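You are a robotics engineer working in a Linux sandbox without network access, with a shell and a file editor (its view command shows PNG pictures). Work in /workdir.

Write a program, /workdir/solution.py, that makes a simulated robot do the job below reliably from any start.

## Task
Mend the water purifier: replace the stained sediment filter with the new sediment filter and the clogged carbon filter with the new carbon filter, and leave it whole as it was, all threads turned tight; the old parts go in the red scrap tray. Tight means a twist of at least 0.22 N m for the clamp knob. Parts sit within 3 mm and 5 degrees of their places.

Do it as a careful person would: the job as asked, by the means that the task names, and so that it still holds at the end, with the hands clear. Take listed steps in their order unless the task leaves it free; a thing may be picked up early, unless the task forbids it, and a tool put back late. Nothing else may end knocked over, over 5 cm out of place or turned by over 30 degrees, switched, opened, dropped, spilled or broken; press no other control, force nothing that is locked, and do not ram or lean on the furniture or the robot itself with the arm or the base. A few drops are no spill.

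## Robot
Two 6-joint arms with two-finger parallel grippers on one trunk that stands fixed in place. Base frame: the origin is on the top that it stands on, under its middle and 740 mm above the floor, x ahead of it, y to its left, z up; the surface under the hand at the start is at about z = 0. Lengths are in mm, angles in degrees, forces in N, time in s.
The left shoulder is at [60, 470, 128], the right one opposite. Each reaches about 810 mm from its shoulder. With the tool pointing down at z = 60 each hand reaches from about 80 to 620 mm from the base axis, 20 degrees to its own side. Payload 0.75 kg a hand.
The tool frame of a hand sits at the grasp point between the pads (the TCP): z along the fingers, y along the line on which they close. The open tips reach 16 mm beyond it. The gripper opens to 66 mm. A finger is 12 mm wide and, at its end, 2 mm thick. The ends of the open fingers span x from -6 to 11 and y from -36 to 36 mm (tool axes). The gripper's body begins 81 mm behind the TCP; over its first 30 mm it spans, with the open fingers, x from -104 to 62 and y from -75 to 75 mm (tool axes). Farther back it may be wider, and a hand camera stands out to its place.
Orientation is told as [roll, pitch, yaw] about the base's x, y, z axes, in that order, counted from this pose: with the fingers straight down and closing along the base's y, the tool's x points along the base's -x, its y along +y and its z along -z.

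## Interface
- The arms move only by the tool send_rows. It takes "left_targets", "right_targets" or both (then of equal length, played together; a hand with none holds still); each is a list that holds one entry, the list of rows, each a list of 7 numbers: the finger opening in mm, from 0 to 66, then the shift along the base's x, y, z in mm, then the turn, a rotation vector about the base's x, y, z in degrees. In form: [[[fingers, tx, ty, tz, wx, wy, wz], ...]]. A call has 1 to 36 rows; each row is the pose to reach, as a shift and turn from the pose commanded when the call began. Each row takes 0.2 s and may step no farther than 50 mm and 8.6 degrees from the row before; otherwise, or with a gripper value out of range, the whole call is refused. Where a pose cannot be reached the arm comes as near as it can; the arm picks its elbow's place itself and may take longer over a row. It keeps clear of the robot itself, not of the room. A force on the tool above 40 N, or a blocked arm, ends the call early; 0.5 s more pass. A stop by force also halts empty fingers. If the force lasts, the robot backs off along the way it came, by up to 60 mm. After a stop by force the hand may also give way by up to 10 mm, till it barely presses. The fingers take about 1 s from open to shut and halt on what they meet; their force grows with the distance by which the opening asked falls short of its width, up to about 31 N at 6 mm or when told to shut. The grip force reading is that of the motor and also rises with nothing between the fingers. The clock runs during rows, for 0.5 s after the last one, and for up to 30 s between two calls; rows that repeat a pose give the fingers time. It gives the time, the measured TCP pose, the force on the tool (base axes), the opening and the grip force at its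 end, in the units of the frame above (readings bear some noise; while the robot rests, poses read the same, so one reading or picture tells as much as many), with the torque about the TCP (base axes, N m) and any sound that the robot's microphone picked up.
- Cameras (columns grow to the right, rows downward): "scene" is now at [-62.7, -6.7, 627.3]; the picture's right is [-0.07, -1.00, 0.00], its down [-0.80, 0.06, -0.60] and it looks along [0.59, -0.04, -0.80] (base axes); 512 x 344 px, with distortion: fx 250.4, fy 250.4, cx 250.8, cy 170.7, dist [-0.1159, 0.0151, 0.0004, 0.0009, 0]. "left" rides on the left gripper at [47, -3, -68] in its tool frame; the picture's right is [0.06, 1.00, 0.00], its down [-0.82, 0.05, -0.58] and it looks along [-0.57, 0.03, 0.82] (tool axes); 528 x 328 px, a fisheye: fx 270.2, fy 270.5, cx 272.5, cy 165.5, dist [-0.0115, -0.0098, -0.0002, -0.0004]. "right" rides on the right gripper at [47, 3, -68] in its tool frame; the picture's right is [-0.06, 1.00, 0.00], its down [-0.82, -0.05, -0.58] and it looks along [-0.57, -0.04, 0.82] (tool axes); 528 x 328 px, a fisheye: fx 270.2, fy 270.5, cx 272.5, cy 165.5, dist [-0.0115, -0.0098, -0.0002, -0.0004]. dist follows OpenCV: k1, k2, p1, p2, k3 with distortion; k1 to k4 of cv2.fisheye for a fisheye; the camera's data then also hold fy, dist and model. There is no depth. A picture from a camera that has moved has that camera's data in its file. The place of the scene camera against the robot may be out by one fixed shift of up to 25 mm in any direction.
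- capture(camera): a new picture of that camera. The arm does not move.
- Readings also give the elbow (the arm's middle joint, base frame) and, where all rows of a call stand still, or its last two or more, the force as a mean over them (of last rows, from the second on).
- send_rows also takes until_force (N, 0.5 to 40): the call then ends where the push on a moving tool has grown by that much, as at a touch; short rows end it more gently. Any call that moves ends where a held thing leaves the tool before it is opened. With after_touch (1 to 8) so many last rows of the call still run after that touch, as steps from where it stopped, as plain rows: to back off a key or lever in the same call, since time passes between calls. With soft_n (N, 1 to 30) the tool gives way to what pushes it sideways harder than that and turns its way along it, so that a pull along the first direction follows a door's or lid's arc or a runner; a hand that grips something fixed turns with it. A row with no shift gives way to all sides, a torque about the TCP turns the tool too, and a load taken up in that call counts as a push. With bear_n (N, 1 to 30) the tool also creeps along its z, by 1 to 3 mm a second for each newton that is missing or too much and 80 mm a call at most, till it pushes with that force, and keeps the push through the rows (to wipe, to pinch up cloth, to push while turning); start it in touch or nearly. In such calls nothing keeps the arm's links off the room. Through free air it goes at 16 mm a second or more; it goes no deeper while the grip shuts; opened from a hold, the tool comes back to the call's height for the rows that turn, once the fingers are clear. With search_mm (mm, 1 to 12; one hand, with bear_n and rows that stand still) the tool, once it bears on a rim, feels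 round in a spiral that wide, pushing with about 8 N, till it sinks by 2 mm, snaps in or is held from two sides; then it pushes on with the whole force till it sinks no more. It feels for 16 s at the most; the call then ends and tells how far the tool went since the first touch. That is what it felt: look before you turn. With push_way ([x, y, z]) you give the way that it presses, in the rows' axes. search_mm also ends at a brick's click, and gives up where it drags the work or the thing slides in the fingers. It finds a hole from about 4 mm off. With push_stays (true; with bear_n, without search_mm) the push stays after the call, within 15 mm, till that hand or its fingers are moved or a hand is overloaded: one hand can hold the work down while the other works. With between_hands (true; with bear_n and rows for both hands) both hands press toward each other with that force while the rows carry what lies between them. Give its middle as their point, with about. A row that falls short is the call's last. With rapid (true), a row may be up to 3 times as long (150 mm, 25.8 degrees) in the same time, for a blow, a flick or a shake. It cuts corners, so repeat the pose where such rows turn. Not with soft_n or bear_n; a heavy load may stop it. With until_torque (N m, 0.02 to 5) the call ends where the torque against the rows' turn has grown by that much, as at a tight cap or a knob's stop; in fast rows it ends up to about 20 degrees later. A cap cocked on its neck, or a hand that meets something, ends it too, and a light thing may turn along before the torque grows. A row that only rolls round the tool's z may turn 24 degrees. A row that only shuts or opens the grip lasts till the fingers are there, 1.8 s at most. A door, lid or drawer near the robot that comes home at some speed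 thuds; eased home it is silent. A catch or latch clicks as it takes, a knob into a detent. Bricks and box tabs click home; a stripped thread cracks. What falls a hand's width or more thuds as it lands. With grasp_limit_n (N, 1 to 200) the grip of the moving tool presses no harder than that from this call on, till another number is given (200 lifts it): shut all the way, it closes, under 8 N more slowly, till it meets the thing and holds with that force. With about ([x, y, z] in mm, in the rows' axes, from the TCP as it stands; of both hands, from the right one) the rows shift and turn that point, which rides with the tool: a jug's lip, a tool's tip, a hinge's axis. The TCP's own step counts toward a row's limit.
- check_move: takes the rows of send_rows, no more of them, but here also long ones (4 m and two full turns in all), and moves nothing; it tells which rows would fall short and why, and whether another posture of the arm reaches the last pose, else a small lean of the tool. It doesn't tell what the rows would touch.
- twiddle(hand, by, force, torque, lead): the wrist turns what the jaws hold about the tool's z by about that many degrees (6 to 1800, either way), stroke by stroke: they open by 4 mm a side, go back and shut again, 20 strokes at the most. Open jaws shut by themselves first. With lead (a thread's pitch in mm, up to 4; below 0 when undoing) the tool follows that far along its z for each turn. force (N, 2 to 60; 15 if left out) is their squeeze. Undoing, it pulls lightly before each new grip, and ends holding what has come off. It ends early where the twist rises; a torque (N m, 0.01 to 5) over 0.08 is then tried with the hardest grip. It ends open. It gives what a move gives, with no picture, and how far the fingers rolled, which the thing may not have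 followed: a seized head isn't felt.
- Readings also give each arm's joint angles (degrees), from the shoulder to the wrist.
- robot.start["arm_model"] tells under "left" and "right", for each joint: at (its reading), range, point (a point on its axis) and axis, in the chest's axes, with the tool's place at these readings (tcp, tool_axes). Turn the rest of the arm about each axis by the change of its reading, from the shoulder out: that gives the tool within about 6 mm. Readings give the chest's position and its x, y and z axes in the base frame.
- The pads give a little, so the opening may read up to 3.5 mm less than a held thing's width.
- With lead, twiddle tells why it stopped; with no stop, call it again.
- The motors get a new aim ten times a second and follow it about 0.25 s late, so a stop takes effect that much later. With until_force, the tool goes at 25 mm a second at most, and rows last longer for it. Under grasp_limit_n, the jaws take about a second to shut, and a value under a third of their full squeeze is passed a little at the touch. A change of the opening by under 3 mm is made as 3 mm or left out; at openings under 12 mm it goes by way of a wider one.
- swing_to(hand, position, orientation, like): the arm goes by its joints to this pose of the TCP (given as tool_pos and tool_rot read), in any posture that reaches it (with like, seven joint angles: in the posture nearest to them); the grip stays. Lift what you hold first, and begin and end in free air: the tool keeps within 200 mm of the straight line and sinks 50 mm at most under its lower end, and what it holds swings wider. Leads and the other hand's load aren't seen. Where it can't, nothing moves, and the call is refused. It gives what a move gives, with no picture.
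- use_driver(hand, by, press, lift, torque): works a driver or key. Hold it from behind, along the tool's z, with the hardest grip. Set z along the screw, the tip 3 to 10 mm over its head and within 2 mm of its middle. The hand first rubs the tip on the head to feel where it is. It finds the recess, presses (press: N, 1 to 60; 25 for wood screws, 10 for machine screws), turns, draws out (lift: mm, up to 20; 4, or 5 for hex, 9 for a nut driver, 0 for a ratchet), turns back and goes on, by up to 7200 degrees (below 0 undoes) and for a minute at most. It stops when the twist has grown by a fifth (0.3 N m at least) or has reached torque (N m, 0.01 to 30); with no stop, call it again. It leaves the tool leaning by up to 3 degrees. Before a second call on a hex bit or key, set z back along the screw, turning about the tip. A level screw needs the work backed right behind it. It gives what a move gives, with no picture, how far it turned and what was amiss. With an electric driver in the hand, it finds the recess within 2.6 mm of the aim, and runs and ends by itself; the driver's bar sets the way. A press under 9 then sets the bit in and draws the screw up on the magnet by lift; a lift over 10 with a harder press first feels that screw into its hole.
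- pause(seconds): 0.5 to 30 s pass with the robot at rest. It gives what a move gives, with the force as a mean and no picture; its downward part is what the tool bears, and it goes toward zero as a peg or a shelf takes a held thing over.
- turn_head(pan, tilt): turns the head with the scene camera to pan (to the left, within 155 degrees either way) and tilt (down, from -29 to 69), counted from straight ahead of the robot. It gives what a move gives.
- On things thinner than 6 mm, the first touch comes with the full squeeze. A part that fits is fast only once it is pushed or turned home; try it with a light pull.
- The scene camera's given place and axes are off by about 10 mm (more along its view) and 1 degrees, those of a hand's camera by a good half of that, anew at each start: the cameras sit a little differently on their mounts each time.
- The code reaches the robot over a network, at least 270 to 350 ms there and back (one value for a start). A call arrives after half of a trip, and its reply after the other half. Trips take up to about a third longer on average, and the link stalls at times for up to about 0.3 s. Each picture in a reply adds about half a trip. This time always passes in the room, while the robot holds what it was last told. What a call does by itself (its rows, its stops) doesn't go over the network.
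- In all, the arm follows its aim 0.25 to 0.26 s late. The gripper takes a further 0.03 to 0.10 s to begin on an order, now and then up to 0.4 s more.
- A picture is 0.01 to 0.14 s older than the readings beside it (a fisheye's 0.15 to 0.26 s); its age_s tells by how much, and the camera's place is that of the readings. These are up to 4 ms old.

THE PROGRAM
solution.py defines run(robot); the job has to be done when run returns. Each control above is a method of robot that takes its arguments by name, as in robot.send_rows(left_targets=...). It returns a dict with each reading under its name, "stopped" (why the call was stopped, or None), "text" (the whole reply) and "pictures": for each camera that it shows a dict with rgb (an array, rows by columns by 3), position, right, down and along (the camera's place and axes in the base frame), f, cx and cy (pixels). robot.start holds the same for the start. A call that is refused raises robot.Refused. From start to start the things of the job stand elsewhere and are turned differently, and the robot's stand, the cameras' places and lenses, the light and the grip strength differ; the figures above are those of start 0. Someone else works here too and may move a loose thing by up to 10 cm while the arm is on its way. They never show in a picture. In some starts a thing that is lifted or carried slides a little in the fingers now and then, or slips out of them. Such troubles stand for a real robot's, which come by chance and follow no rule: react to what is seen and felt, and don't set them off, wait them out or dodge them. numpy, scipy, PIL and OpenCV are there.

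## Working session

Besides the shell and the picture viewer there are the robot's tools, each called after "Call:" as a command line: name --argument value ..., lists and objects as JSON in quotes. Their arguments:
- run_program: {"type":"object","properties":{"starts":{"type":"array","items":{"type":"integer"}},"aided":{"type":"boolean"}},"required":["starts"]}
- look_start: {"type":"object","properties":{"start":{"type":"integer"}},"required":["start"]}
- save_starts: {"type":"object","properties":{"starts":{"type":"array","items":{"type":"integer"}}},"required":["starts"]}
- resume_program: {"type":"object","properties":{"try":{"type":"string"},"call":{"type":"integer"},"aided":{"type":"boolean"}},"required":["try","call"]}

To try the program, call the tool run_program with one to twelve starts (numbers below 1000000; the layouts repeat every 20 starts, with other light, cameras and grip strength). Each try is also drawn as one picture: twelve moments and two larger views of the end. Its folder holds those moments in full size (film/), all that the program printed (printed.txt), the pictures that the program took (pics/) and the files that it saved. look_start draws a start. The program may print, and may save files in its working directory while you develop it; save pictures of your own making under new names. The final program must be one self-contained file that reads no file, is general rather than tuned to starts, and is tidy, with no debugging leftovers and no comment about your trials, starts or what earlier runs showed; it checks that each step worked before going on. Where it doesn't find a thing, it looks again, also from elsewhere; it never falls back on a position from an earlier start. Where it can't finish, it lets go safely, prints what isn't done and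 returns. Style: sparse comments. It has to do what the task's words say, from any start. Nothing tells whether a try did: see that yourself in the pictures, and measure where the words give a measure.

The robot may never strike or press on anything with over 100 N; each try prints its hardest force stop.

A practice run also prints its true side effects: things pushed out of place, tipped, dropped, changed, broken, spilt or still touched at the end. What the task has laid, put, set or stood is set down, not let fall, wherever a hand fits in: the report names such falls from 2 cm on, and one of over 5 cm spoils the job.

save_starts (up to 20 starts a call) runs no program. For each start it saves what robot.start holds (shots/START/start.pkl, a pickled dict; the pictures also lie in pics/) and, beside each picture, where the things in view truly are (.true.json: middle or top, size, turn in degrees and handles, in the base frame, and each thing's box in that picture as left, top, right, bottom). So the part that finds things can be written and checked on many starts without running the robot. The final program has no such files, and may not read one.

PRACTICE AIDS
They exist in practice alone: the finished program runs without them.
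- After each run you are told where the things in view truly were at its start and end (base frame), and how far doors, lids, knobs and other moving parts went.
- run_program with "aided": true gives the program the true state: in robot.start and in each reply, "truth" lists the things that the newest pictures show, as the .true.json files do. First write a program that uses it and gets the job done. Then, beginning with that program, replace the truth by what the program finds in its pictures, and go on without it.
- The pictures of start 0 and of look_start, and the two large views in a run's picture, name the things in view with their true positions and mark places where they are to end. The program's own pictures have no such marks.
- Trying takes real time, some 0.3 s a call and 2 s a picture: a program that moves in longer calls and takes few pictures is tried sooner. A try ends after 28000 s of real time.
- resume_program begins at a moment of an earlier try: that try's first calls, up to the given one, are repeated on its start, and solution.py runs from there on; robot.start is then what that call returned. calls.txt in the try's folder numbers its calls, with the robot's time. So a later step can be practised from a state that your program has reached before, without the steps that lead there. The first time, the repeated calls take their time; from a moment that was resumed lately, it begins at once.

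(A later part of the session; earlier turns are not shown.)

```bash
cd /workdir && cat dev/p1_*.py dev/p2_*.py dev/p3_*.py
```

```text
# ---------------------------------------------------------------- geometry

X, Y, Z = np.eye(3)
DOWN = np.diag([-1.0, 1.0, -1.0])
SHOULDER = {'left': np.array([60.0, 470.0, 128.0]), 'right': np.array([60.0, -470.0, 128.0])}
OTHER = {'left': 'right', 'right': 'left'}
WRIST_TO_TCP = 199.7
ARM_SPAN = 605.9
JOINT_RANGE = np.array([-150, -95, 8, -110, 22, -165]), np.array([150, 64, 172, 110, 120, 165])
WORK_AREA = np.array([-30.0, -480]), np.array([570.0, 480])
inv = np.linalg.inv
norm = np.linalg.norm


def rot(vector):
    return cv2.Rodrigues(np.radians(np.asarray(vector, float)))[0]


def rotvec(R):
    return np.degrees(Rotation.from_matrix(R).as_rotvec())


def pose(p=(0, 0, 0), R=None):
    T = np.eye(4)
    T[:3, 3] = p
    if R is not None:
        T[:3, :3] = R
    return T


def upright(x, y, z=0.0, yaw=0.0):
    return pose((x, y, z), rot(Z * yaw))


def shifted(T, by):
    return pose(by) @ T


def apply(T, points):
    return np.asarray(points, float) @ T[:3, :3].T + T[:3, 3]


def turned(R, centre):
    return pose(centre, R) @ pose(-centre)


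def unit(v):
    return v / (norm(v, axis=-1, keepdims=True) + 1e-12)


def wrap(angle, period=360.0):
    return (angle + period / 2) % period - period / 2


def heading(v):
    return np.degrees(np.arctan2(v[1], v[0]))


def yaw_of(T):
    return heading(T[:3, 0])


def lean_of(T):
    return np.degrees(np.arccos(np.clip(T[2, 2], -1, 1)))


def align(a, b, share=1.0):
    """The smallest rotation that takes direction a to direction b, or a share of it."""
    axis = np.cross(a, b)
    return rot(unit(axis) * share * np.degrees(np.arctan2(norm(axis), np.dot(a, b))))


def bearing(hand, p):
    return heading(np.asarray(p)[:2] - SHOULDER[hand][:2])


def pointing(yaw, tilt=0.0):
    """Fingers down, their tips swung forward by tilt along the heading yaw."""
    return rot(Z * yaw) @ rot(-Y * tilt) @ DOWN


def slack(hand, T):
    """How far the wrist is from the arm's full stretch at this tool pose."""
    return ARM_SPAN - norm(T[:3, 3] - T[:3, 2] * WRIST_TO_TCP - SHOULDER[hand])


def joints(hand, T):
    """The six joint angles of a tool pose, elbow up."""
    wrist = T[:3, 3] - T[:3, 2] * WRIST_TO_TCP - SHOULDER[hand]
    upper, crank = np.hypot(59.6, 300), np.degrees(np.arctan2(59.6, 300))
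    bend = np.arccos(np.clip((wrist @ wrist - upper ** 2 - 300 ** 2) / (600 * upper), -1, 1))
    raised = np.arctan2(norm(wrist[:2]), wrist[2]) - np.arctan2(300 * np.sin(bend), upper + 300 * np.cos(bend))
    forearm = rot(Z * heading(wrist)) @ rot(Y * np.degrees(raised + bend))
    return np.array([heading(wrist), np.degrees(raised) - crank, np.degrees(bend) + crank,
                     *Rotation.from_matrix(forearm.T @ T[:3, :3]).as_euler('ZYZ', degrees=True)])


def tool_at(hand, q):
    upper = rot(Z * q[0]) @ rot(Y * q[1])
    forearm = upper @ rot(Y * q[2])
    R = forearm @ rot(Z * q[3]) @ rot(Y * q[4]) @ rot(Z * q[5])
    return pose(SHOULDER[hand] + upper @ [59.6, 0, 300] + forearm[:, 2] * 300 + R[:, 2] * WRIST_TO_TCP, R)


def spin_of(hand, T):
    """The tool's turn about the vertical, counted from the arm's own plane."""
    flat = align(T[:3, 2], -Z) @ T[:3, :3]
    return wrap(heading(-flat[:, 0]) - bearing(hand, T[:3, 3] - T[:3, 2] * WRIST_TO_TCP))


def between(hand, A, B, share):
    """A pose on the straight way from A to B that keeps the wrist within its range."""
    p, z = A[:3, 3] + (B[:3, 3] - A[:3, 3]) * share, align(A[:3, 2], B[:3, 2], share) @ A[:3, 2]
    first, last = (bearing(hand, T[:3, 3] - T[:3, 2] * WRIST_TO_TCP) + spin_of(hand, T) for T in (A, B))
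    return pose(p, align(-Z, z) @ pointing(first + (last - first) * share))


# ---------------------------------------------------------------- pictures

# Hue and its tolerance, then the ranges of saturation and of brightness.
TINTS = {'blue': (214, 14, 0.3, 1, 0.12, 1), 'red': (2, 9, 0.33, 1, 0.2, 1), 'purple': (290, 32, 0.15, 0.5, 0.25, 1),
         'green': (132, 25, 0.25, 1, 0.08, 1), 'pink': (322, 22, 0.14, 0.7, 0.2, 1), 'brown': (27, 12, 0.3, 1, 0.08, 1),
         'white': (0, 180, 0, 0.2, 0.5, 1), 'grey': (0, 180, 0, 0.22, 0.14, 0.9), 'dark': (0, 180, 0, 0.34, 0, 0.6)}


class Picture:
    def __init__(self, data):
        self.rgb = data['rgb'].astype(np.float32)
        self.smooth = cv2.GaussianBlur(self.rgb, (0, 0), 0.8)
        self.focal = np.array([data['f'], data['fy']])
        self.centre = np.array([data['cx'], data['cy']])
        self.dist = np.asarray(data['dist'], float)
        self.fisheye = data['model'] == 'fisheye'
        u, _, vt = np.linalg.svd(np.array([data['right'], data['down'], data['along']]).T)
        self.pose = pose(data['position'], u @ vt)
        self.size = self.rgb.shape[1::-1]
        cols, rows = np.meshgrid(np.arange(self.size[0]), np.arange(self.size[1]))
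        radius = np.hypot(cols - self.centre[0], rows - self.centre[1])
        self.clear = (cols > 2) & (rows > 2) & (cols < self.size[0] - 3) & (rows < self.size[1] - 3)
        if self.fisheye:
            self.clear &= radius < 268

    def project(self, P):
        """Camera frame to pixels."""
        k = self.dist
        if self.fisheye:
            r = np.hypot(P[..., 0], P[..., 1]) + 1e-9
            angle = np.arctan2(r, P[..., 2])
            t = np.minimum(angle, 1.4) ** 2
            gain = angle * (1 + t * (k[0] + t * (k[1] + t * (k[2] + t * k[3])))) / r
        else:
            depth = np.maximum(P[..., 2], 1.0)
            t = np.minimum((P[..., 0] ** 2 + P[..., 1] ** 2) / depth ** 2, 3.0)
            gain = (1 + t * (k[0] + t * (k[1] + t * k[4]))) / depth
        return P[..., :2] * gain[..., None] * self.focal + self.centre

    def rays(self, pixels):
        """Pixels to unit directions in the camera frame."""
        xy = (np.asarray(pixels, float) - self.centre) / self.focal
        seen = norm(xy, axis=-1) + 1e-9
        k = self.dist if self.fisheye else self.dist[[0, 1, 4, 4]] * [1, 1, 1, 0]
        r = seen
        for _ in range(12):
            t = r * r
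            r = seen / (1 + t * (k[0] + t * (k[1] + t * (k[2] + t * k[3]))))
        angle = r if self.fisheye else np.arctan(r)
        return np.concatenate([xy * (np.sin(angle) / seen)[..., None], np.cos(angle)[..., None]], -1)

    def shows(self, uv):
        cols = np.clip(np.rint(uv[..., 0]).astype(int), 0, self.size[0] - 1)
        rows = np.clip(np.rint(uv[..., 1]).astype(int), 0, self.size[1] - 1)
        return self.clear[rows, cols]

    def colours(self, uv):
        flat = np.asarray(uv, np.float32).reshape(len(uv), -1, 2)
        found = cv2.remap(self.smooth, flat, None, cv2.INTER_LINEAR, borderMode=cv2.BORDER_REPLICATE)
        return found.reshape(*np.shape(uv)[:-1], 3)

    def outline(self, points, tangents):
        """Pixels and picture normals of edge points given in the camera frame."""
        uv = self.project(points)
        along = unit(self.project(points + 0.2 * tangents) - uv)
        return uv, along[:, ::-1] * [1, -1]

    def crossings(self, uv, normals, reach, sign=0):
        """Offsets and strengths (0 to 1) of the picture's edges along each normal."""
        steps = np.arange(-reach - 1, reach + 1.01, 0.5)
        line = uv[:, None] + steps[:, None] * normals[:, None]
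        aside = normals[:, None, ::-1] * [1.5, -1.5]
        profile = (self.colours(line) + self.colours(line + aside) + self.colours(line - aside)) / 3
        change = profile[:, 2:] - profile[:, :-2]
        slope = norm(change, axis=-1)
        slope[np.reshape(sign, (-1, 1)) * change.sum(-1) < 0] = 0
        before, at, after = slope[:, :-2], slope[:, 1:-1], slope[:, 2:]
        peak = (at >= before) & (at > after) & self.shows(line[:, 2:-2])
        offsets = steps[2:-2] + 0.25 * (before - after) / np.minimum(before - 2 * at + after, -1e-6) * peak
        contrast = np.maximum(at - 1.5, 0) / (profile[:, 2:-2].mean(-1) + 30)
        return offsets, peak * contrast / (contrast + 0.08)

    def tints(self):
        """How well each pixel matches each tint, from 0 to 1."""
        hue, saturation, value = cv2.split(cv2.cvtColor(self.smooth / 255, cv2.COLOR_RGB2HSV))
        saturation = saturation * np.minimum(value / 0.15, 1)
        beyond = [np.max([(np.abs(wrap(hue - middle)) - tolerance) / 10, (pale - saturation) / 0.08,
                          (saturation - deep) / 0.08, (dark - value) / 0.1, (value - bright) / 0.12], 0)
                  for middle, tolerance, pale, deep, dark, bright in TINTS.values()]
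        return np.where(self.clear, np.clip(1 - np.array(beyond), 0, 1), 0.35)

    def sample(self, maps, layers, points):
        """Values of stacked maps at points given in the camera frame."""
        uv = np.rint(self.project(points.astype(np.float32))).astype(int)
        return maps[layers, np.clip(uv[..., 1], 0, self.size[1] - 1), np.clip(uv[..., 0], 0, self.size[0] - 1)]

    def edge_maps(self):
        """Nearness to an edge, for each of eight directions of its normal."""
        soft = cv2.GaussianBlur(self.rgb, (0, 0), 1.2)
        dx, dy = (cv2.Sobel(soft, cv2.CV_32F, i, 1 - i, scale=1 / 8) for i in (1, 0))
        light = soft.mean(-1) + 30
        maps = []
        for a in np.arange(8) * np.pi / 8:
            across = norm(dx * np.cos(a) + dy * np.sin(a), axis=-1)
            along = norm(dy * np.cos(a) - dx * np.sin(a), axis=-1)
            contrast = (np.maximum(across - 1.5 * along - 1.0, 0) / light).astype(np.float32)
            strength = contrast / (contrast + 0.06) * self.clear
            strength = cv2.GaussianBlur(cv2.dilate(strength, np.ones((3, 3))), (0, 0), 1.5)
            maps.append(np.where(self.clear, strength, 0.2))
        return np.array(maps, np.float32)


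# ---------------------------------------------------------------- outline fitting

def line(a, b, spacing):
    a, b = np.asarray(a, float), np.asarray(b, float)
    n = max(2, int(norm(b - a) / spacing))
    return a + (b - a) * ((np.arange(n) + 0.5) / n)[:, None], np.tile(unit(b - a), (n, 1))


class Cylinder:
    def __init__(self, radius, z0, z1, at=(0, 0), edges='top side foot', solid=True):
        self.radius, self.z0, self.z1, self.edges, self.solid = radius, z0, z1, edges, solid
        self.at = np.array([*at, 0.0])

    def rim(self, z, n=24):
        a = np.arange(n) * 2 * np.pi / n
        out = np.stack([np.cos(a), np.sin(a), 0 * a], 1)
        return self.at + self.radius * out + Z * z, np.cross(Z, out)

    def corners(self):
        return np.vstack([self.rim(self.z0)[0], self.rim(self.z1)[0]])

    def gap(self, points):
        return norm((points - self.at)[..., :2], axis=-1) - self.radius

    def outline(self, eye):
        n = int(max(12, 2.2 * self.radius))
        parts = [self.rim(z, n) for z, name in ((self.z1, 'top'), (self.z0, 'foot')) if name in self.edges]
        toward = eye - self.at
        distance = norm(toward[:2])
        if 'back' in self.edges:
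            points, tangents = self.rim(self.z1, n)
            away = ((points - self.at) * (eye - points))[:, :2].sum(1) < 0
            parts.append((points[away], tangents[away]))
        if 'side' in self.edges and distance > self.radius + 2:
            for side in (1, -1):
                a = np.arctan2(toward[1], toward[0]) + side * np.arccos(self.radius / distance)
                p = self.at + self.radius * np.array([np.cos(a), np.sin(a), 0])
                parts.append(line(p + Z * self.z0, p + Z * self.z1, 4.0))
        return parts

    def crossing(self, points, rays):
        p, d = (points - self.at)[:, :2], rays[:, :2]
        a, b = (d * d).sum(1) + 1e-9, (p * d).sum(1)
        root = np.sqrt(np.maximum(b * b - a * ((p * p).sum(1) - (self.radius - 0.3) ** 2), 0))
        return (-b - root) / a, (-b + root) / a


class Box:
    def __init__(self, half, z0, z1, at=(0, 0), edges='top side foot', solid=True, chamfer=3.0):
        self.half, self.z0, self.z1, self.edges, self.solid = np.ones(2) * half, z0, z1, edges, solid
        self.at, self.chamfer = np.array([*at, 0.0]), chamfer

    @property
    def plan(self):
        return self.at + np.array([[1, 1, 0], [-1, 1, 0], [-1, -1, 0], [1, -1, 0]]) * [*self.half, 0]

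    def corners(self):
        return np.array([a + (b - a) * s + Z * z for a, b in zip(self.plan, np.roll(self.plan, 1, 0))
                         for s in np.arange(0, 1, 0.1) for z in (self.z0, self.z1)])

    def gap(self, points):
        return norm(np.maximum(np.abs((points - self.at)[..., :2]) - self.half, 0), axis=-1)

    def outline(self, eye):
        parts = []
        for a, b in zip(self.plan, np.roll(self.plan, -1, 0)):
            cut = unit(b - a) * self.chamfer
            for z, name in ((self.z1, 'top'), (self.z0, 'foot')):
                if name in self.edges or (name == 'top' and 'back' in self.edges and np.cross(b - a, eye - a)[2] > 0):
                    parts.append(line(a + cut + Z * z, b - cut + Z * z, 4.0 if name == 'top' else 7.0))
            if 'side' in self.edges:
                parts.append(line(a + Z * self.z0, a + Z * self.z1, 6.0))
        return parts

    def crossing(self, points, rays):
        p, d = (points - self.at)[:, :2], rays[:, :2] + 1e-9
        a, b = (0.3 - self.half - p) / d, (self.half - 0.3 - p) / d
        return np.minimum(a, b).max(1), np.maximum(a, b).min(1)


class Model:
    """Solids and coloured spots about an origin at the thing's foot. It looks alike after a turn by period."""

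    def __init__(self, shapes, spots, period):
        self.shapes, self.spots, self.period = shapes, spots, period
        self.corners = np.vstack([shape.corners() for shape in shapes])
        self.radius, self.height = norm(self.corners[:, :2], axis=1).max(), self.corners[:, 2].max()
        self.middle = Z * self.height / 2

    def stance(self, foot, lean):
        """The pose in which it rests over a point, leaning by so much."""
        R = rot(Y * lean)
        return pose(foot - R @ self.middle * [1, 1, 0] - Z * (self.corners @ R[2]).min(), R)

    def summit(self, T):
        return np.array([*apply(T, self.middle)[:2], apply(T, self.corners)[:, 2].max()])

    def joined(self, other, at):
        shapes = [copy.copy(shape) for shape in other.shapes]
        for shape in shapes:
            shape.at, shape.z0, shape.z1 = shape.at + [*at[:2], 0], shape.z0 + at[2], shape.z1 + at[2]
        return Model(self.shapes + shapes, self.spots + [(tint, points + at) for tint, points in other.spots], self.period)

    def visible(self, points, eye):
        rays = eye - points + 1e-9
        seen = np.ones(len(points), bool)
        for shape in self.shapes:
            if shape.solid:
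                first, last = shape.crossing(points, rays)
                low, high = np.sort([(z - points[:, 2]) / rays[:, 2] for z in (shape.z0 + 0.3, shape.z1 - 0.3)], 0)
                seen &= np.maximum(np.maximum(first, low), 0) >= np.minimum(np.minimum(last, high), 1)
        return seen

    def edges(self, eye):
        """Points and tangents of the edges that can be seen from eye."""
        points, tangents = (np.vstack(column) for column in zip(*(e for shape in self.shapes for e in shape.outline(eye))))
        seen = self.visible(points, eye)
        return points[seen], tangents[seen]

    def dots(self, eye):
        """The spots that can be seen from eye, and for each the index of its tint."""
        points = np.vstack([points for _, points in self.spots])
        tints = np.concatenate([[list(TINTS).index(tint)] * len(points) for tint, points in self.spots])
        seen = self.visible(points, eye)
        return points[seen], tints[seen]


def hide(picture, polygon, margin=3):
    mask = np.zeros(picture.clear.shape, np.uint8)
    corners = [np.rint(np.clip(polygon, -2000, 2000)).astype(np.int32)]
    cv2.fillPoly(mask, corners, 1)
    cv2.polylines(mask, corners, True, 1, 2 * margin)
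    picture.clear = picture.clear & (mask == 0)


def hide_hull(picture, points):
    hide(picture, cv2.convexHull(picture.project(points).astype(np.float32))[:, 0])


def hide_shapes(picture, shapes, T):
    for shape in shapes:
        hide_hull(picture, apply(T, shape.corners()))


def nudged(T, step):
    return T @ pose(step[:3], rot(step[3:]))


def difference(A, B):
    D = inv(A) @ B
    return np.concatenate([D[:3, 3], rotvec(D[:3, :3])])


def refine(picture, edges, T, prior, spread, reaches=(7, 4, 2.5, 2), sign=0):
    """Pull the pose T (camera frame) onto the picture's edges. Gives it, its share of matched edge and their count."""
    weight = 1 / np.asarray(spread, float) ** 2
    for reach in reaches:
        points, tangents = edges(inv(T)[:3, 3])
        uv, normals = picture.outline(apply(T, points), tangents @ T[:3, :3].T)
        shown = picture.shows(uv)
        if shown.sum() < 8:
            return T, 0.0, 0
        points, uv, normals = points[shown], uv[shown], normals[shown]
        offsets, strengths = picture.crossings(uv, normals, reach, sign)
        index = np.arange(len(uv))
        for width in (reach * 0.7, reach * 0.45, reach * 0.3):
            moved = ((picture.project(apply(T, points)) - uv) * normals).sum(1)
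            slopes = np.stack([((picture.project(apply(nudged(T, step), points)) - uv) * normals).sum(1) - moved
                               for step in np.eye(6) * 0.05], 1) / 0.05
            gaps = offsets - moved[:, None]
            votes = strengths / (1 + (gaps / width) ** 2)
            best = votes.argmax(1)
            gap, strength = gaps[index, best], strengths[index, best]
            trust = strength / (1 + (gap / width) ** 2) ** 2 / max(width, 1.0) ** 2
            T = nudged(T, np.linalg.solve(slopes.T @ (slopes * trust[:, None]) + np.diag(weight),
                                          slopes.T @ (trust * gap) - weight * difference(prior, T)))
    matched = np.minimum(strength / 0.45, 1) * np.exp(-0.5 * (gap / 1.0) ** 2)
    return T, matched.mean(), len(matched)


def slide(picture, edges, T, window, keep):
    """The best shifts of the outline across the picture, as (score, pose)."""
    points, tangents = edges(inv(T)[:3, 3])
    placed = apply(T, points)
    uv, normals = picture.outline(placed, tangents @ T[:3, :3].T)
    near = (placed[:, 2] > 0) & (np.abs(uv - np.divide(picture.size, 2)) < np.divide(picture.size, 2) + window).all(1)
    if near.sum() < 8:
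        return []
    uv, normals = uv[near], normals[near]
    way = np.rint(np.arctan2(normals[:, 1], normals[:, 0]) / np.pi * 8).astype(int) % 8
    steps = np.arange(-window, window + 1, 2)
    cols, rows = (np.clip(np.rint(uv[:, i, None] + steps).astype(int), 0, picture.size[i] - 1) for i in (0, 1))
    score = (picture.edge_maps[way[:, None, None], rows[:, :, None], cols[:, None, :]] - 0.2).sum(0) / np.sqrt(len(uv))
    peaks = np.argwhere(score == ndimage.maximum_filter(score, 5))
    middle = np.median(uv, 0)
    found = []
    for r, c in sorted(peaks, key=lambda rc: -score[tuple(rc)])[:keep]:
        turn = align(picture.rays(middle), picture.rays(middle + steps[[c, r]]))
        found.append((score[r, c], pose(R=turn) @ T))
    return found


def steps(limit, step):
    n = int(np.ceil(limit / step - 0.3))
    return np.linspace(-limit, limit, 2 * n + 1) if n > 0 else np.zeros(1)


def sweep(picture, model, camera, guess, radius, lift, turn, keep, edges=True):
    """Try the guess shifted on a grid and turned about the vertical. Gives the best few as (score, pose)."""
    middle, level = apply(guess, model.middle), abs(guess[2, 2]) > 0.999
    grain = (3 if edges else 6) * norm(apply(camera @ guess, Z * model.height)) / picture.focal[0]
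    across = steps(radius, grain)
    shifts = np.stack(np.meshgrid(across, across, steps(lift, 2 * grain), indexing='ij'), -1)
    places = middle[:2] + shifts[..., :2]
    inside = ((places > WORK_AREA[0]) & (places < WORK_AREA[1])).all(-1)
    offsets = (shifts @ camera[:3, :3].T)[..., None, :]
    period, lever = (model.period, model.radius) if level else (360, max(model.radius, model.height / 2))
    poses = [turned(rot(Z * yaw), middle) @ guess
             for yaw in steps(min(turn, period / 2), np.degrees(grain / lever) * (1.5 if edges else 2.5))]
    scores = []
    for T in camera @ poses:
        points, tints = model.dots(inv(T)[:3, 3])
        thin = slice(None, None, len(points) // 50 + 1)
        score = 0.5 * picture.sample(picture.tints, tints[thin], apply(T, points[thin]) + offsets).mean(-1)
        if edges:
            points, tangents = model.edges(inv(T)[:3, 3])
            uv, normals = picture.outline(apply(T, points), tangents @ T[:3, :3].T)
            near = np.flatnonzero((np.abs(uv - picture.centre) < picture.centre + 40).all(1))
            near = near[::len(near) // 130 + 1]
            ways = np.rint(np.arctan2(normals[near, 1], normals[near, 0]) / np.pi * 8).astype(int) % 8
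            score += picture.sample(picture.edge_maps, ways, apply(T, points[near]) + offsets).sum(-1) / max(len(near), 30)
        score *= inside
        scores.append(ndimage.gaussian_filter(score, 0 if edges else 1))
    scores = np.array(scores)
    peaks = np.argwhere(scores == ndimage.maximum_filter(scores, 5))
    return [(scores[tuple(i)], shifted(poses[i[0]], shifts[tuple(i[1:])]))
            for i in peaks[np.argsort(-scores[tuple(peaks.T)])[:keep]]]


Fit = collections.namedtuple('Fit', 'pose share tint')


def judge(picture, model, guess, spread, reaches=(5, 3.5, 2.5, 2)):
    """Refine a guess in the camera frame. Gives the pose and the shares of matched edge and tint."""
    T, share, count = refine(picture, model.edges, guess, guess, spread, reaches)
    points, tints = model.dots(inv(T)[:3, 3])
    shown = picture.shows(picture.project(apply(T, points)))
    tint = picture.sample(picture.tints, tints[shown], apply(T, points[shown])).mean() if shown.sum() > 2 else 0.0
    return Fit(T, share * min(count / 30, 1), tint)


def merit(fit):
    return fit.share + 0.5 * fit.tint


def locate(picture, model, camera, guess, radius, lift, turn, lean):
    """Search a picture for a thing near a guess. Gives the best fit."""
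    guesses = [guess]
    near = 25 * norm(apply(camera @ guess, Z * model.height)) / picture.focal[0]
    if radius > near:
        guesses = [T for _, T in sweep(picture, model, camera, guess, radius, 0, turn, 3, edges=False)] + guesses
    starts = [start for T in guesses for start in sweep(picture, model, camera, T, min(radius, near), lift, turn, 2)]
    spread = [15, 15, lift + 1, lean, lean, max(lean, 5) if model.period else 0.01]
    reaches = (9, 6, 4, 2.5, 2) if lean > 5 else (5, 3.5, 2.5, 2)
    return max((judge(picture, model, camera @ T, spread, reaches) for _, T in sorted(starts, key=lambda start: -start[0])[:4]), key=merit)


def scour(picture, model, camera, guess, radius, lift):
    """Try a stance everywhere round a guess, turned every way. Gives a few (score, pose)."""
    spread = [5, 5, 5, 5, 5, 5 if model.period else 0.01]
    fits = [(score, judge(picture, model, camera @ T, spread)) for score, T in sweep(picture, model, camera, guess, radius, lift, 180, 3)]
    return [(score + merit(fit), inv(camera) @ fit.pose) for score, fit in fits]


TIP_NEAR, TIP_FAR = np.array([8.69, 0.1, 16.08]), np.array([-1.49, -0.04, 15.91])
FINGER_INSIDE, FINGER_OUTSIDE = np.array([-0.364, 0.101, -1]), np.array([0.18, 0.509, -1])


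def finger_outline(opening):
    parts = [line(TIP_NEAR + 20 * FINGER_OUTSIDE, TIP_NEAR + 1.5 * FINGER_OUTSIDE, 1.5),
             line(TIP_NEAR - X, TIP_FAR + X, 1.0),
             line(TIP_FAR + 1.5 * FINGER_INSIDE, TIP_FAR + 45 * FINGER_INSIDE, 2.5)]
    points, tangents = (np.vstack(column) for column in zip(*parts))
    points = points + Y * opening / 2
    return np.vstack([points, points * [1, -1, 1]]), np.vstack([tangents, tangents * [-1, 1, -1]])


def hide_fingers(picture, tool, opening):
    knuckle = TIP_NEAR + 19 * FINGER_OUTSIDE
    path = [knuckle + Y * 250, knuckle + Y * 60, knuckle, TIP_NEAR, TIP_FAR, TIP_FAR + 80 * FINGER_INSIDE]
    points = np.vstack([np.linspace(a, b, 8) for a, b in zip(path, path[1:])]) + Y * opening / 2
    for side in (1, -1):
        uv = picture.project(apply(tool, points * [1, side, 1]))
        border = picture.centre[0] + side * 400
        hide(picture, np.vstack([uv, [uv[-1, 0], 400], [border, 400], [border, uv[0, 1]]]))


def find_fingers(picture, nominal, opening):
    """The tool's true pose in its camera's frame, from the fingers' outline."""
    edges = lambda eye: finger_outline(opening)
    nominal = nominal @ pose(X * 2.7)
    guesses = [shifted(nominal, Z * depth) for depth in (-14, -7, 0, 7, 14)]
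    starts = sorted((s for guess in guesses for s in slide(picture, edges, guess, 36, 2)), key=lambda s: -s[0])
    fits = [refine(picture, edges, pose(T[:3, 3], nominal[:3, :3]), nominal, [5, 5, 7, 0.3, 0.3, 0.4], sign=-1)
            for _, T in starts[:4]]
    return max(fits, key=lambda fit: fit[1])[:2]
```

```bash
cd /workdir && cat dev/p0_*.py dev/p4_*.py dev/p5_*.py
```

```text
"""Replace the sediment and carbon filters of the water purifier.

Poses are 4 x 4 matrices in mm; angles are in degrees. The arms' readings are too coarse for this
job, so every part is measured in the hand's camera by fitting its outline to the picture.
"""
import collections
import copy
import functools
import itertools

import cv2
import numpy as np
from scipy import ndimage
from scipy.optimize import least_squares
from scipy.spatial.transform import Rotation

# ---------------------------------------------------------------- the parts

def circle(radius, z, n=8):
    return Cylinder(radius, z, z).rim(z, n)[0]


def square(half, z):
    return np.array([[x, y, z] for x in (-half, 0, half) for y in (-half, 0, half) if x or y], float)


def filter_model(tint):
    spots = np.vstack([circle(5, 100, 4), circle(12, 100), *(circle(22, z, 5) for z in (35, 60))])
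    return Model([Cylinder(22, 0, 96, edges='side foot back'), Cylinder(19.25, 96, 100, edges='top'),
                  *(Cylinder(22, z, z, edges='top', solid=False) for z in (74, 86))], [(tint, spots)], 0)


def tray_model(tint, height):
    spots = np.vstack([square(30, 4), square(58, 4), Box(70, 0, height - 3).corners()[1::2]])
    return Model([Box(75, 0, height, edges='top', solid=False, chamfer=16)], [(tint, spots)], 90)


SOCKETS = {'sediment': np.array([-38.0, -38, 26]), 'carbon': np.array([38.0, -38, 26]),
           'membrane': np.array([38.0, 38, 26]), 'mineral': np.array([-38.0, 38, 26])}
COVER = Model([Box(75, 0, 56.5), Cylinder(17, 63, 76.25, edges='top side')],
              [('blue', np.vstack([circle(4, 78, 4), circle(11, 78, 12)])),
               ('white', np.vstack([square(35, 56.5), square(66, 56.5), square(75, 28), square(35, 0), square(70, 0)]))], 90)
COVER_OUTLINE = Model([Box(74.6, 0, 53.5, edges='back side foot')], [], 90)
HEAD = Model([Box(70, 7, 13, edges='top foot'), Cylinder(20.5, 13, 33), Cylinder(4.6, 33, 33, edges='top', solid=False),
              *(Cylinder(27, 0, 7, at[:2], 'foot', False) for at in SOCKETS.values())],
             [('grey', np.vstack([circle(14, 33, 4), *(square(half, z) for half in (45, 64) for z in (7, 13))]))], 90)
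KNOB = Model([Cylinder(18, 4, 21, edges='top side'), Cylinder(4.2, 21, 21, edges='top', solid=False),
              Cylinder(11, 0, 4, edges='foot')],
             [('dark', np.vstack([circle(7, 21, 5), circle(13, 21, 10), circle(18, 12), circle(14, 4)]))], 0)

HEAD_SEAT, KNOB_SEAT, COVER_SEAT = Z * 119, Z * 152, Z * 125
PITCH, THREAD, SWEEP, TWIST = 1.25, 7.5, 330.0, 0.3
BASE = Box(74.5, 0, 26, edges='top', chamfer=8)
TAP, TAP_ANYWHERE = Box((32, 14), 0, 125, (100, 0), '', False), Cylinder(131, 0, 125, (0, 0), '', False)
ROD = Cylinder(4, 26, 164.5, edges='top side')
CLOSED_BODY = Model([BASE, TAP_ANYWHERE, ROD, Box(56, 26, 126, edges='')], [('white', square(69, 26))], 90)
STRIPPED_BODY = Model([*CLOSED_BODY.shapes[:3], *(Cylinder(22, 26, 126, at[:2], 'top') for at in SOCKETS.values())],
                      CLOSED_BODY.spots, 90)
OPEN_BODY = Model([BASE, TAP, ROD, *(Cylinder(27.75, 26, 37.5, at[:2], edges='top') for at in SOCKETS.values())],
                  [('white', square(69, 26))], 360)
OPEN_BODY = OPEN_BODY.joined(filter_model('green'), SOCKETS['membrane']).joined(filter_model('pink'), SOCKETS['mineral'])

ROBOT = [Cylinder(55, 0, 700), *(Cylinder(72, 0, 700, at[:2]) for at in SHOULDER.values())]


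PAD = np.array([2.5, 0, 13])


def holding(point, yaw, tilt):
    """The tool pose with the pads at a point."""
    return pose(point, pointing(yaw, tilt)) @ pose(-PAD)


YAWS = np.arange(0, 360, 15)
TURNS = np.array([upright(0, 0, 0, yaw) for yaw in YAWS])
HOLDS = np.array([[holding((0, 0, 0), yaw, tilt) for tilt in range(-40, 53, 4)] for yaw in YAWS])
FLIP = pose(R=rot(X * 180))


class Grip:
    """Tool poses, in a thing's frame, that put the pads where it is width across. Drawn back by over, the hand is clear."""

    def __init__(self, holds, width, over):
        self.holds, self.width, self.over = holds, width, over
        self.opening = np.clip(width + 20, 40, 66)


def under_grip(point, width, over):
    """A grip from below, on any of four sides, that closes toward the thing's axis."""
    across = [upright(*point, heading(point) + way) @ FLIP for way in (90, -90)]
    return Grip(np.array([turn @ T @ HOLDS[0, 4:17] for turn in TURNS[::6] for T in across]), width, over)


class Thing:
    """Something on the table. The pads take it at the height contact; depth frees it from its seat.

    When it is astray it may have fallen and lean by about one of leans.
    """

    def __init__(self, name, own, contact=0, width=0, depth=0, leans=(0, 90), under=None):
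        self.name, self.own, self.contact, self.depth, self.leans = name, own, contact, depth, leans
        self.top, self.under = Grip(pose(Z * contact) @ HOLDS, width, own.height - contact), under
        self.pose, self.astray = upright(300, 0), False
        self.parts, self.views = {}, {}

    @property
    def model(self):
        return functools.reduce(lambda model, part: model.joined(part.own, self.parts[part][:3, 3]), self.parts, self.own)

    @property
    def summit(self):
        return self.model.summit(self.pose)


# ---------------------------------------------------------------- the hands

LENS = np.array([47.0, 0, -68])
SIGHT = rot(-Y * 22) @ Z
SLACK = 12.0
AWKWARD = 60.0
MEETING = np.array([260.0, 0, 330])


class Trouble(Exception):
    pass


def jaws(opening):
    return np.array([(x, side * (opening / 2 + y), 16 - back) for back in range(0, 90, 14) for side in (1, -1)
                     for x in (-3 - 0.36 * back, 10 + 0.18 * back) for y in (0, min(3 + back / 2, 42))])


def hull(opening):
    """Points on the outside of the fingers, the gripper's body and the camera, in the tool frame."""
    body = itertools.product(np.linspace(-104, 62, 7), np.linspace(-75, 75, 7), [-81])
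    return np.array([*jaws(opening), *body, *itertools.product((35, 66), (-20, 0, 20), [-60])])


class Hand:
    """One arm. Its pose is the reading, corrected by what its camera has shown of level things."""

    def __init__(self, robot, name, readings):
        self.robot, self.name, self.readings = robot, name, readings
        self.side = 1 if name == 'left' else -1
        self.opening = 66.0
        self.held, self.grip, self.grasp = None, None, np.eye(4)
        self.skew = np.eye(3)
        self.rise = 0.0
        self.aim = DOWN if norm(rotvec(DOWN @ self.reading[:3, :3].T)) < 3 else self.reading[:3, :3]
        self.mount = inv(Picture(robot.start['pictures'][name]).pose) @ self.reading

    def read(self, key):
        return np.asarray(self.readings[f'{self.name}_{key}'], float)

    def call(self, control, **arguments):
        reply = getattr(self.robot, control)(**arguments)
        self.readings.update(reply)
        return reply

    @property
    def reading(self):
        return pose(self.read('tool_pos'), Rotation.from_euler('xyz', self.read('tool_rot'), degrees=True).as_matrix() @ DOWN)

    @property
    def width(self):
        return float(self.read('gripper_width'))

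    @property
    def spin(self):
        """The wrist's roll about the tool's z."""
        return -self.side * self.read('joint angles')[6]

    @property
    def outside(self):
        """Points on the hand and its load, in the tool frame."""
        load = [shape.corners() * [share, share, 1] for shape in self.held.own.shapes for share in (1, 0.6, 0.2)]
        return np.vstack([hull(self.width), apply(self.grasp, np.vstack(load))])

    def about_wrist(self, T, skew, rise):
        wrist = T[:3, 3] - T[:3, 2] * WRIST_TO_TCP
        swing = rot(Z * bearing(self.name, wrist))
        R = swing @ skew @ swing.T @ T[:3, :3]
        return pose(wrist + R[:, 2] * WRIST_TO_TCP + Z * rise, R)

    @property
    def pose(self):
        return self.about_wrist(self.reading, self.skew, self.rise)

    def level(self, seen, height):
        """Correct the pose by a level thing at a known height, seen at this pose in the tool frame."""
        T = self.reading
        swing = rot(Z * bearing(self.name, T[:3, 3] - T[:3, 2] * WRIST_TO_TCP))
        self.skew = swing.T @ align((T @ seen)[:3, 2], Z) @ swing
        self.rise += height - (self.pose @ seen)[2, 3]

    def send(self, path, **options):
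        """Play tool poses as rows. The command keeps the lead that it now has over the reading."""
        now = self.reading
        swing = rot(Z * bearing(self.name, now[:3, 3]))
        lead = swing.T @ self.aim @ now[:3, :3].T @ swing
        rows = []
        for T in path:
            T = self.about_wrist(T, self.skew.T, -self.rise)
            swing = rot(Z * bearing(self.name, T[:3, 3]))
            aim = swing @ lead @ swing.T @ T[:3, :3]
            turn = rotvec(aim @ self.aim.T)
            if rows and norm(turn) > 1 and norm(turn - rows[-1][4:]) > 180:
                turn = turn - 360 * unit(turn)
            rows.append([self.opening, *(T[:3, 3] - now[:3, 3]), *turn])
        reply = self.call('send_rows', **{f'{self.name}_targets': [np.round(rows, 3).tolist()]}, **options)
        now = self.reading
        if 'now the measured' in (reply['stopped'] or ''):
            aim = now[:3, :3]
        elif reply['stopped'] or norm(rotvec(aim @ now[:3, :3].T)) > 4:
            aim = swing @ lead @ swing.T @ now[:3, :3]
        self.aim = aim
        if self.held and ('left the tool' in (reply['stopped'] or '') or self.width < max(self.grip.width - 12, 2.5)):
            thing, self.held = self.held, None
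            thing.pose, thing.astray = self.pose @ self.grasp, True
            raise Trouble(f'the {thing.name} slipped out of the fingers')
        return reply

    def roll(self, target, by, climb=0.0, rate=20.0, **options):
        """Turn about the tool's own axis, starting from the pose target."""
        n = int(np.ceil(abs(by) / rate))
        shares = [*(np.arange(1, n + 1) / n), 1.0]
        return self.send([shifted(target, Z * climb * s) @ pose(R=rot(Z * by * s)) for s in shares], **options)

    def way(self, stations, step):
        """Rows through these poses, slower at both ends."""
        legs = list(zip([self.pose, *stations], stations))
        turn = lambda A, B: 5 * max(norm(difference(between(self.name, A, B, s), between(self.name, A, B, s + 0.2))[3:]) for s in (0, 0.8))
        marks = np.cumsum([0] + [max(norm(B[:3, 3] - A[:3, 3]) / step, turn(A, B) / 7, 0.01) for A, B in legs])
        n = int(np.ceil(1.3 * marks[-1]))
        shares = np.arange(1, n + 1) / n
        places = np.interp(shares - 0.3 * np.sin(2 * np.pi * shares) / (2 * np.pi), marks / marks[-1], range(len(marks)))
        return [between(self.name, *legs[int(at)], at % 1) for at in np.minimum(places, len(legs) - 1e-6)]

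    def shaken(self, path, sizes):
        """The path with each joint shaken a little, which frees it from its friction."""
        shakes = np.outer(sizes * (-1) ** np.arange(len(path)), [1, 1, -1, 1, -1, 1])
        angles = [joints(self.name, T) for T in path]
        return [T @ inv(tool_at(self.name, q)) @ tool_at(self.name, q + shake) for T, q, shake in zip(path, angles, shakes)]

    def go(self, target, step=25.0, shake=False, via=()):
        path = self.way([*via, target], step) + (self.shaken([target] * 12, np.linspace(0.9, 0.1, 12)) if shake else []) + [target]
        while path:
            if self.send(path[:36])['stopped']:
                raise Trouble(f'the {self.name} hand met something')
            path = self.way(path[36:37], step) + path[37:] if path[36:] else []

    def settle(self, target, within, tries, step=25.0):
        for _ in range(tries):
            off = target[:3, 3] - self.pose[:3, 3]
            if norm(off * [1, 1, 0.25]) < within and norm(difference(self.pose, target)[3:]) < within:
                break
            self.go(shifted(target, -Z * np.clip(0.25 * off[2], -2, 2)), step, shake=True)

    def fingers(self, opening):
        self.opening = float(opening)
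        return self.send([self.pose] * 3)

    def release(self):
        grip, self.held, self.grip = self.grip, None, None
        self.fingers(grip.opening)
        self.go(self.pose @ pose(-Z * (grip.over + 25)), 8)

    def reachable(self, T):
        """The pose, drawn back toward the shoulder as far as the arm's span asks."""
        back = -(rot(Z * bearing(self.name, T[:3, 3])) @ X)
        for _ in range(60):
            if slack(self.name, T) > SLACK / 2:
                break
            T = shifted(T, 5 * back)
        return T

    def travel(self, target, height):
        """Up to a safe height, across, and down to the target."""
        start = self.pose
        for T in (shifted(T, Z * max(height - T[2, 3], 0)) for T in (start, target)):
            if min(norm(difference(T, end)) for end in (start, target)) > 8:
                self.go(self.reachable(T), 32)
        self.go(target, 32 if target[2, 3] > height - 8 else 20)

    def tilt_for(self, point, yaw):
        """The least tilt with which the pads reach a point."""
        for tilt in range(50):
            if slack(self.name, holding(point, yaw, tilt)) > SLACK:
                return tilt
        return 90

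    def viewpoint(self, point, distance):
        for tilt in range(0 if norm((point - SHOULDER[self.name])[:2]) > 190 else -24, 60, 2):
            R = pointing(bearing(self.name, point), tilt)
            T = pose(point - R @ (LENS + distance * SIGHT), R)
            if slack(self.name, T) > SLACK:
                break
        return T

    def picture(self):
        picture = Picture(self.robot.capture(camera=self.name)['pictures'][self.name])
        hide_fingers(picture, self.mount, self.width)
        return picture

    def calibrate(self):
        picture = Picture(self.robot.capture(camera=self.name)['pictures'][self.name])
        self.mount, share = find_fingers(picture, inv(picture.pose) @ self.reading, self.width)
        return share

    def measure(self, picture, thing, guess, radius, lift, turn):
        model, camera = thing.model, self.mount @ inv(self.pose)
        if not thing.astray:
            return locate(picture, model, camera, guess, radius, lift, turn, 4 if model.period and not self.held else 1.5)
        middle = apply(guess, model.middle)
        facing = turned(align(Z, inv(camera)[:3, 3] - middle), middle)
        return locate(picture, model, camera @ facing, inv(facing) @ guess, radius, lift, turn, 8)

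    def look(self, thing, radius=12, lift=6, turn=4, picture=None):
        """Measure a thing near its last place. Tells whether it is there."""
        picture = picture or self.picture()
        if self.held:
            hide_shapes(picture, self.held.own.shapes, self.mount @ self.grasp)
        T, share, tint = self.measure(picture, thing, thing.pose, radius, lift, turn)
        seen = inv(self.mount) @ T
        found = share > (0.5 if tint > 0.45 else 0.68) and (thing.astray or lean_of(self.pose @ seen) < 8)
        if found and thing.astray:
            thing.pose = self.pose @ seen
        elif found:
            self.adopt(thing, seen)
        return found

    def adopt(self, thing, seen):
        """Note where a standing thing is, given its pose in the tool frame."""
        self.level(seen, thing.pose[2, 3])
        T = self.pose @ seen
        thing.pose = upright(*T[:3, 3], yaw_of(T))
        thing.views[self.name] = thing.pose, self.skew, self.rise

    def recall(self, thing):
        """Take up again what this hand last measured at a thing."""
        if self.name in thing.views:
            thing.pose, self.skew, self.rise = thing.views[self.name]

    def inspect(self, picture=None):
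        """Measure how the held thing sits in the fingers. Tells whether it could be seen."""
        picture = picture or self.picture()
        model = self.held.own
        guesses = [self.mount @ pose(PAD + Z * slid) @ pose(R=rot(Y * swing)) @ pose(-PAD) @ self.grasp
                   for slid in (0, 5) for swing in (0, -4, 4)]
        spread = [5, 5, 8, 6, 6, 6 if model.period else 0.01]
        T, share, count = max((refine(picture, model.edges, guess, guess, spread) for guess in guesses), key=lambda fit: fit[1])
        if share > 0.45:
            self.grasp = inv(self.mount) @ T
        return share > 0.45
```

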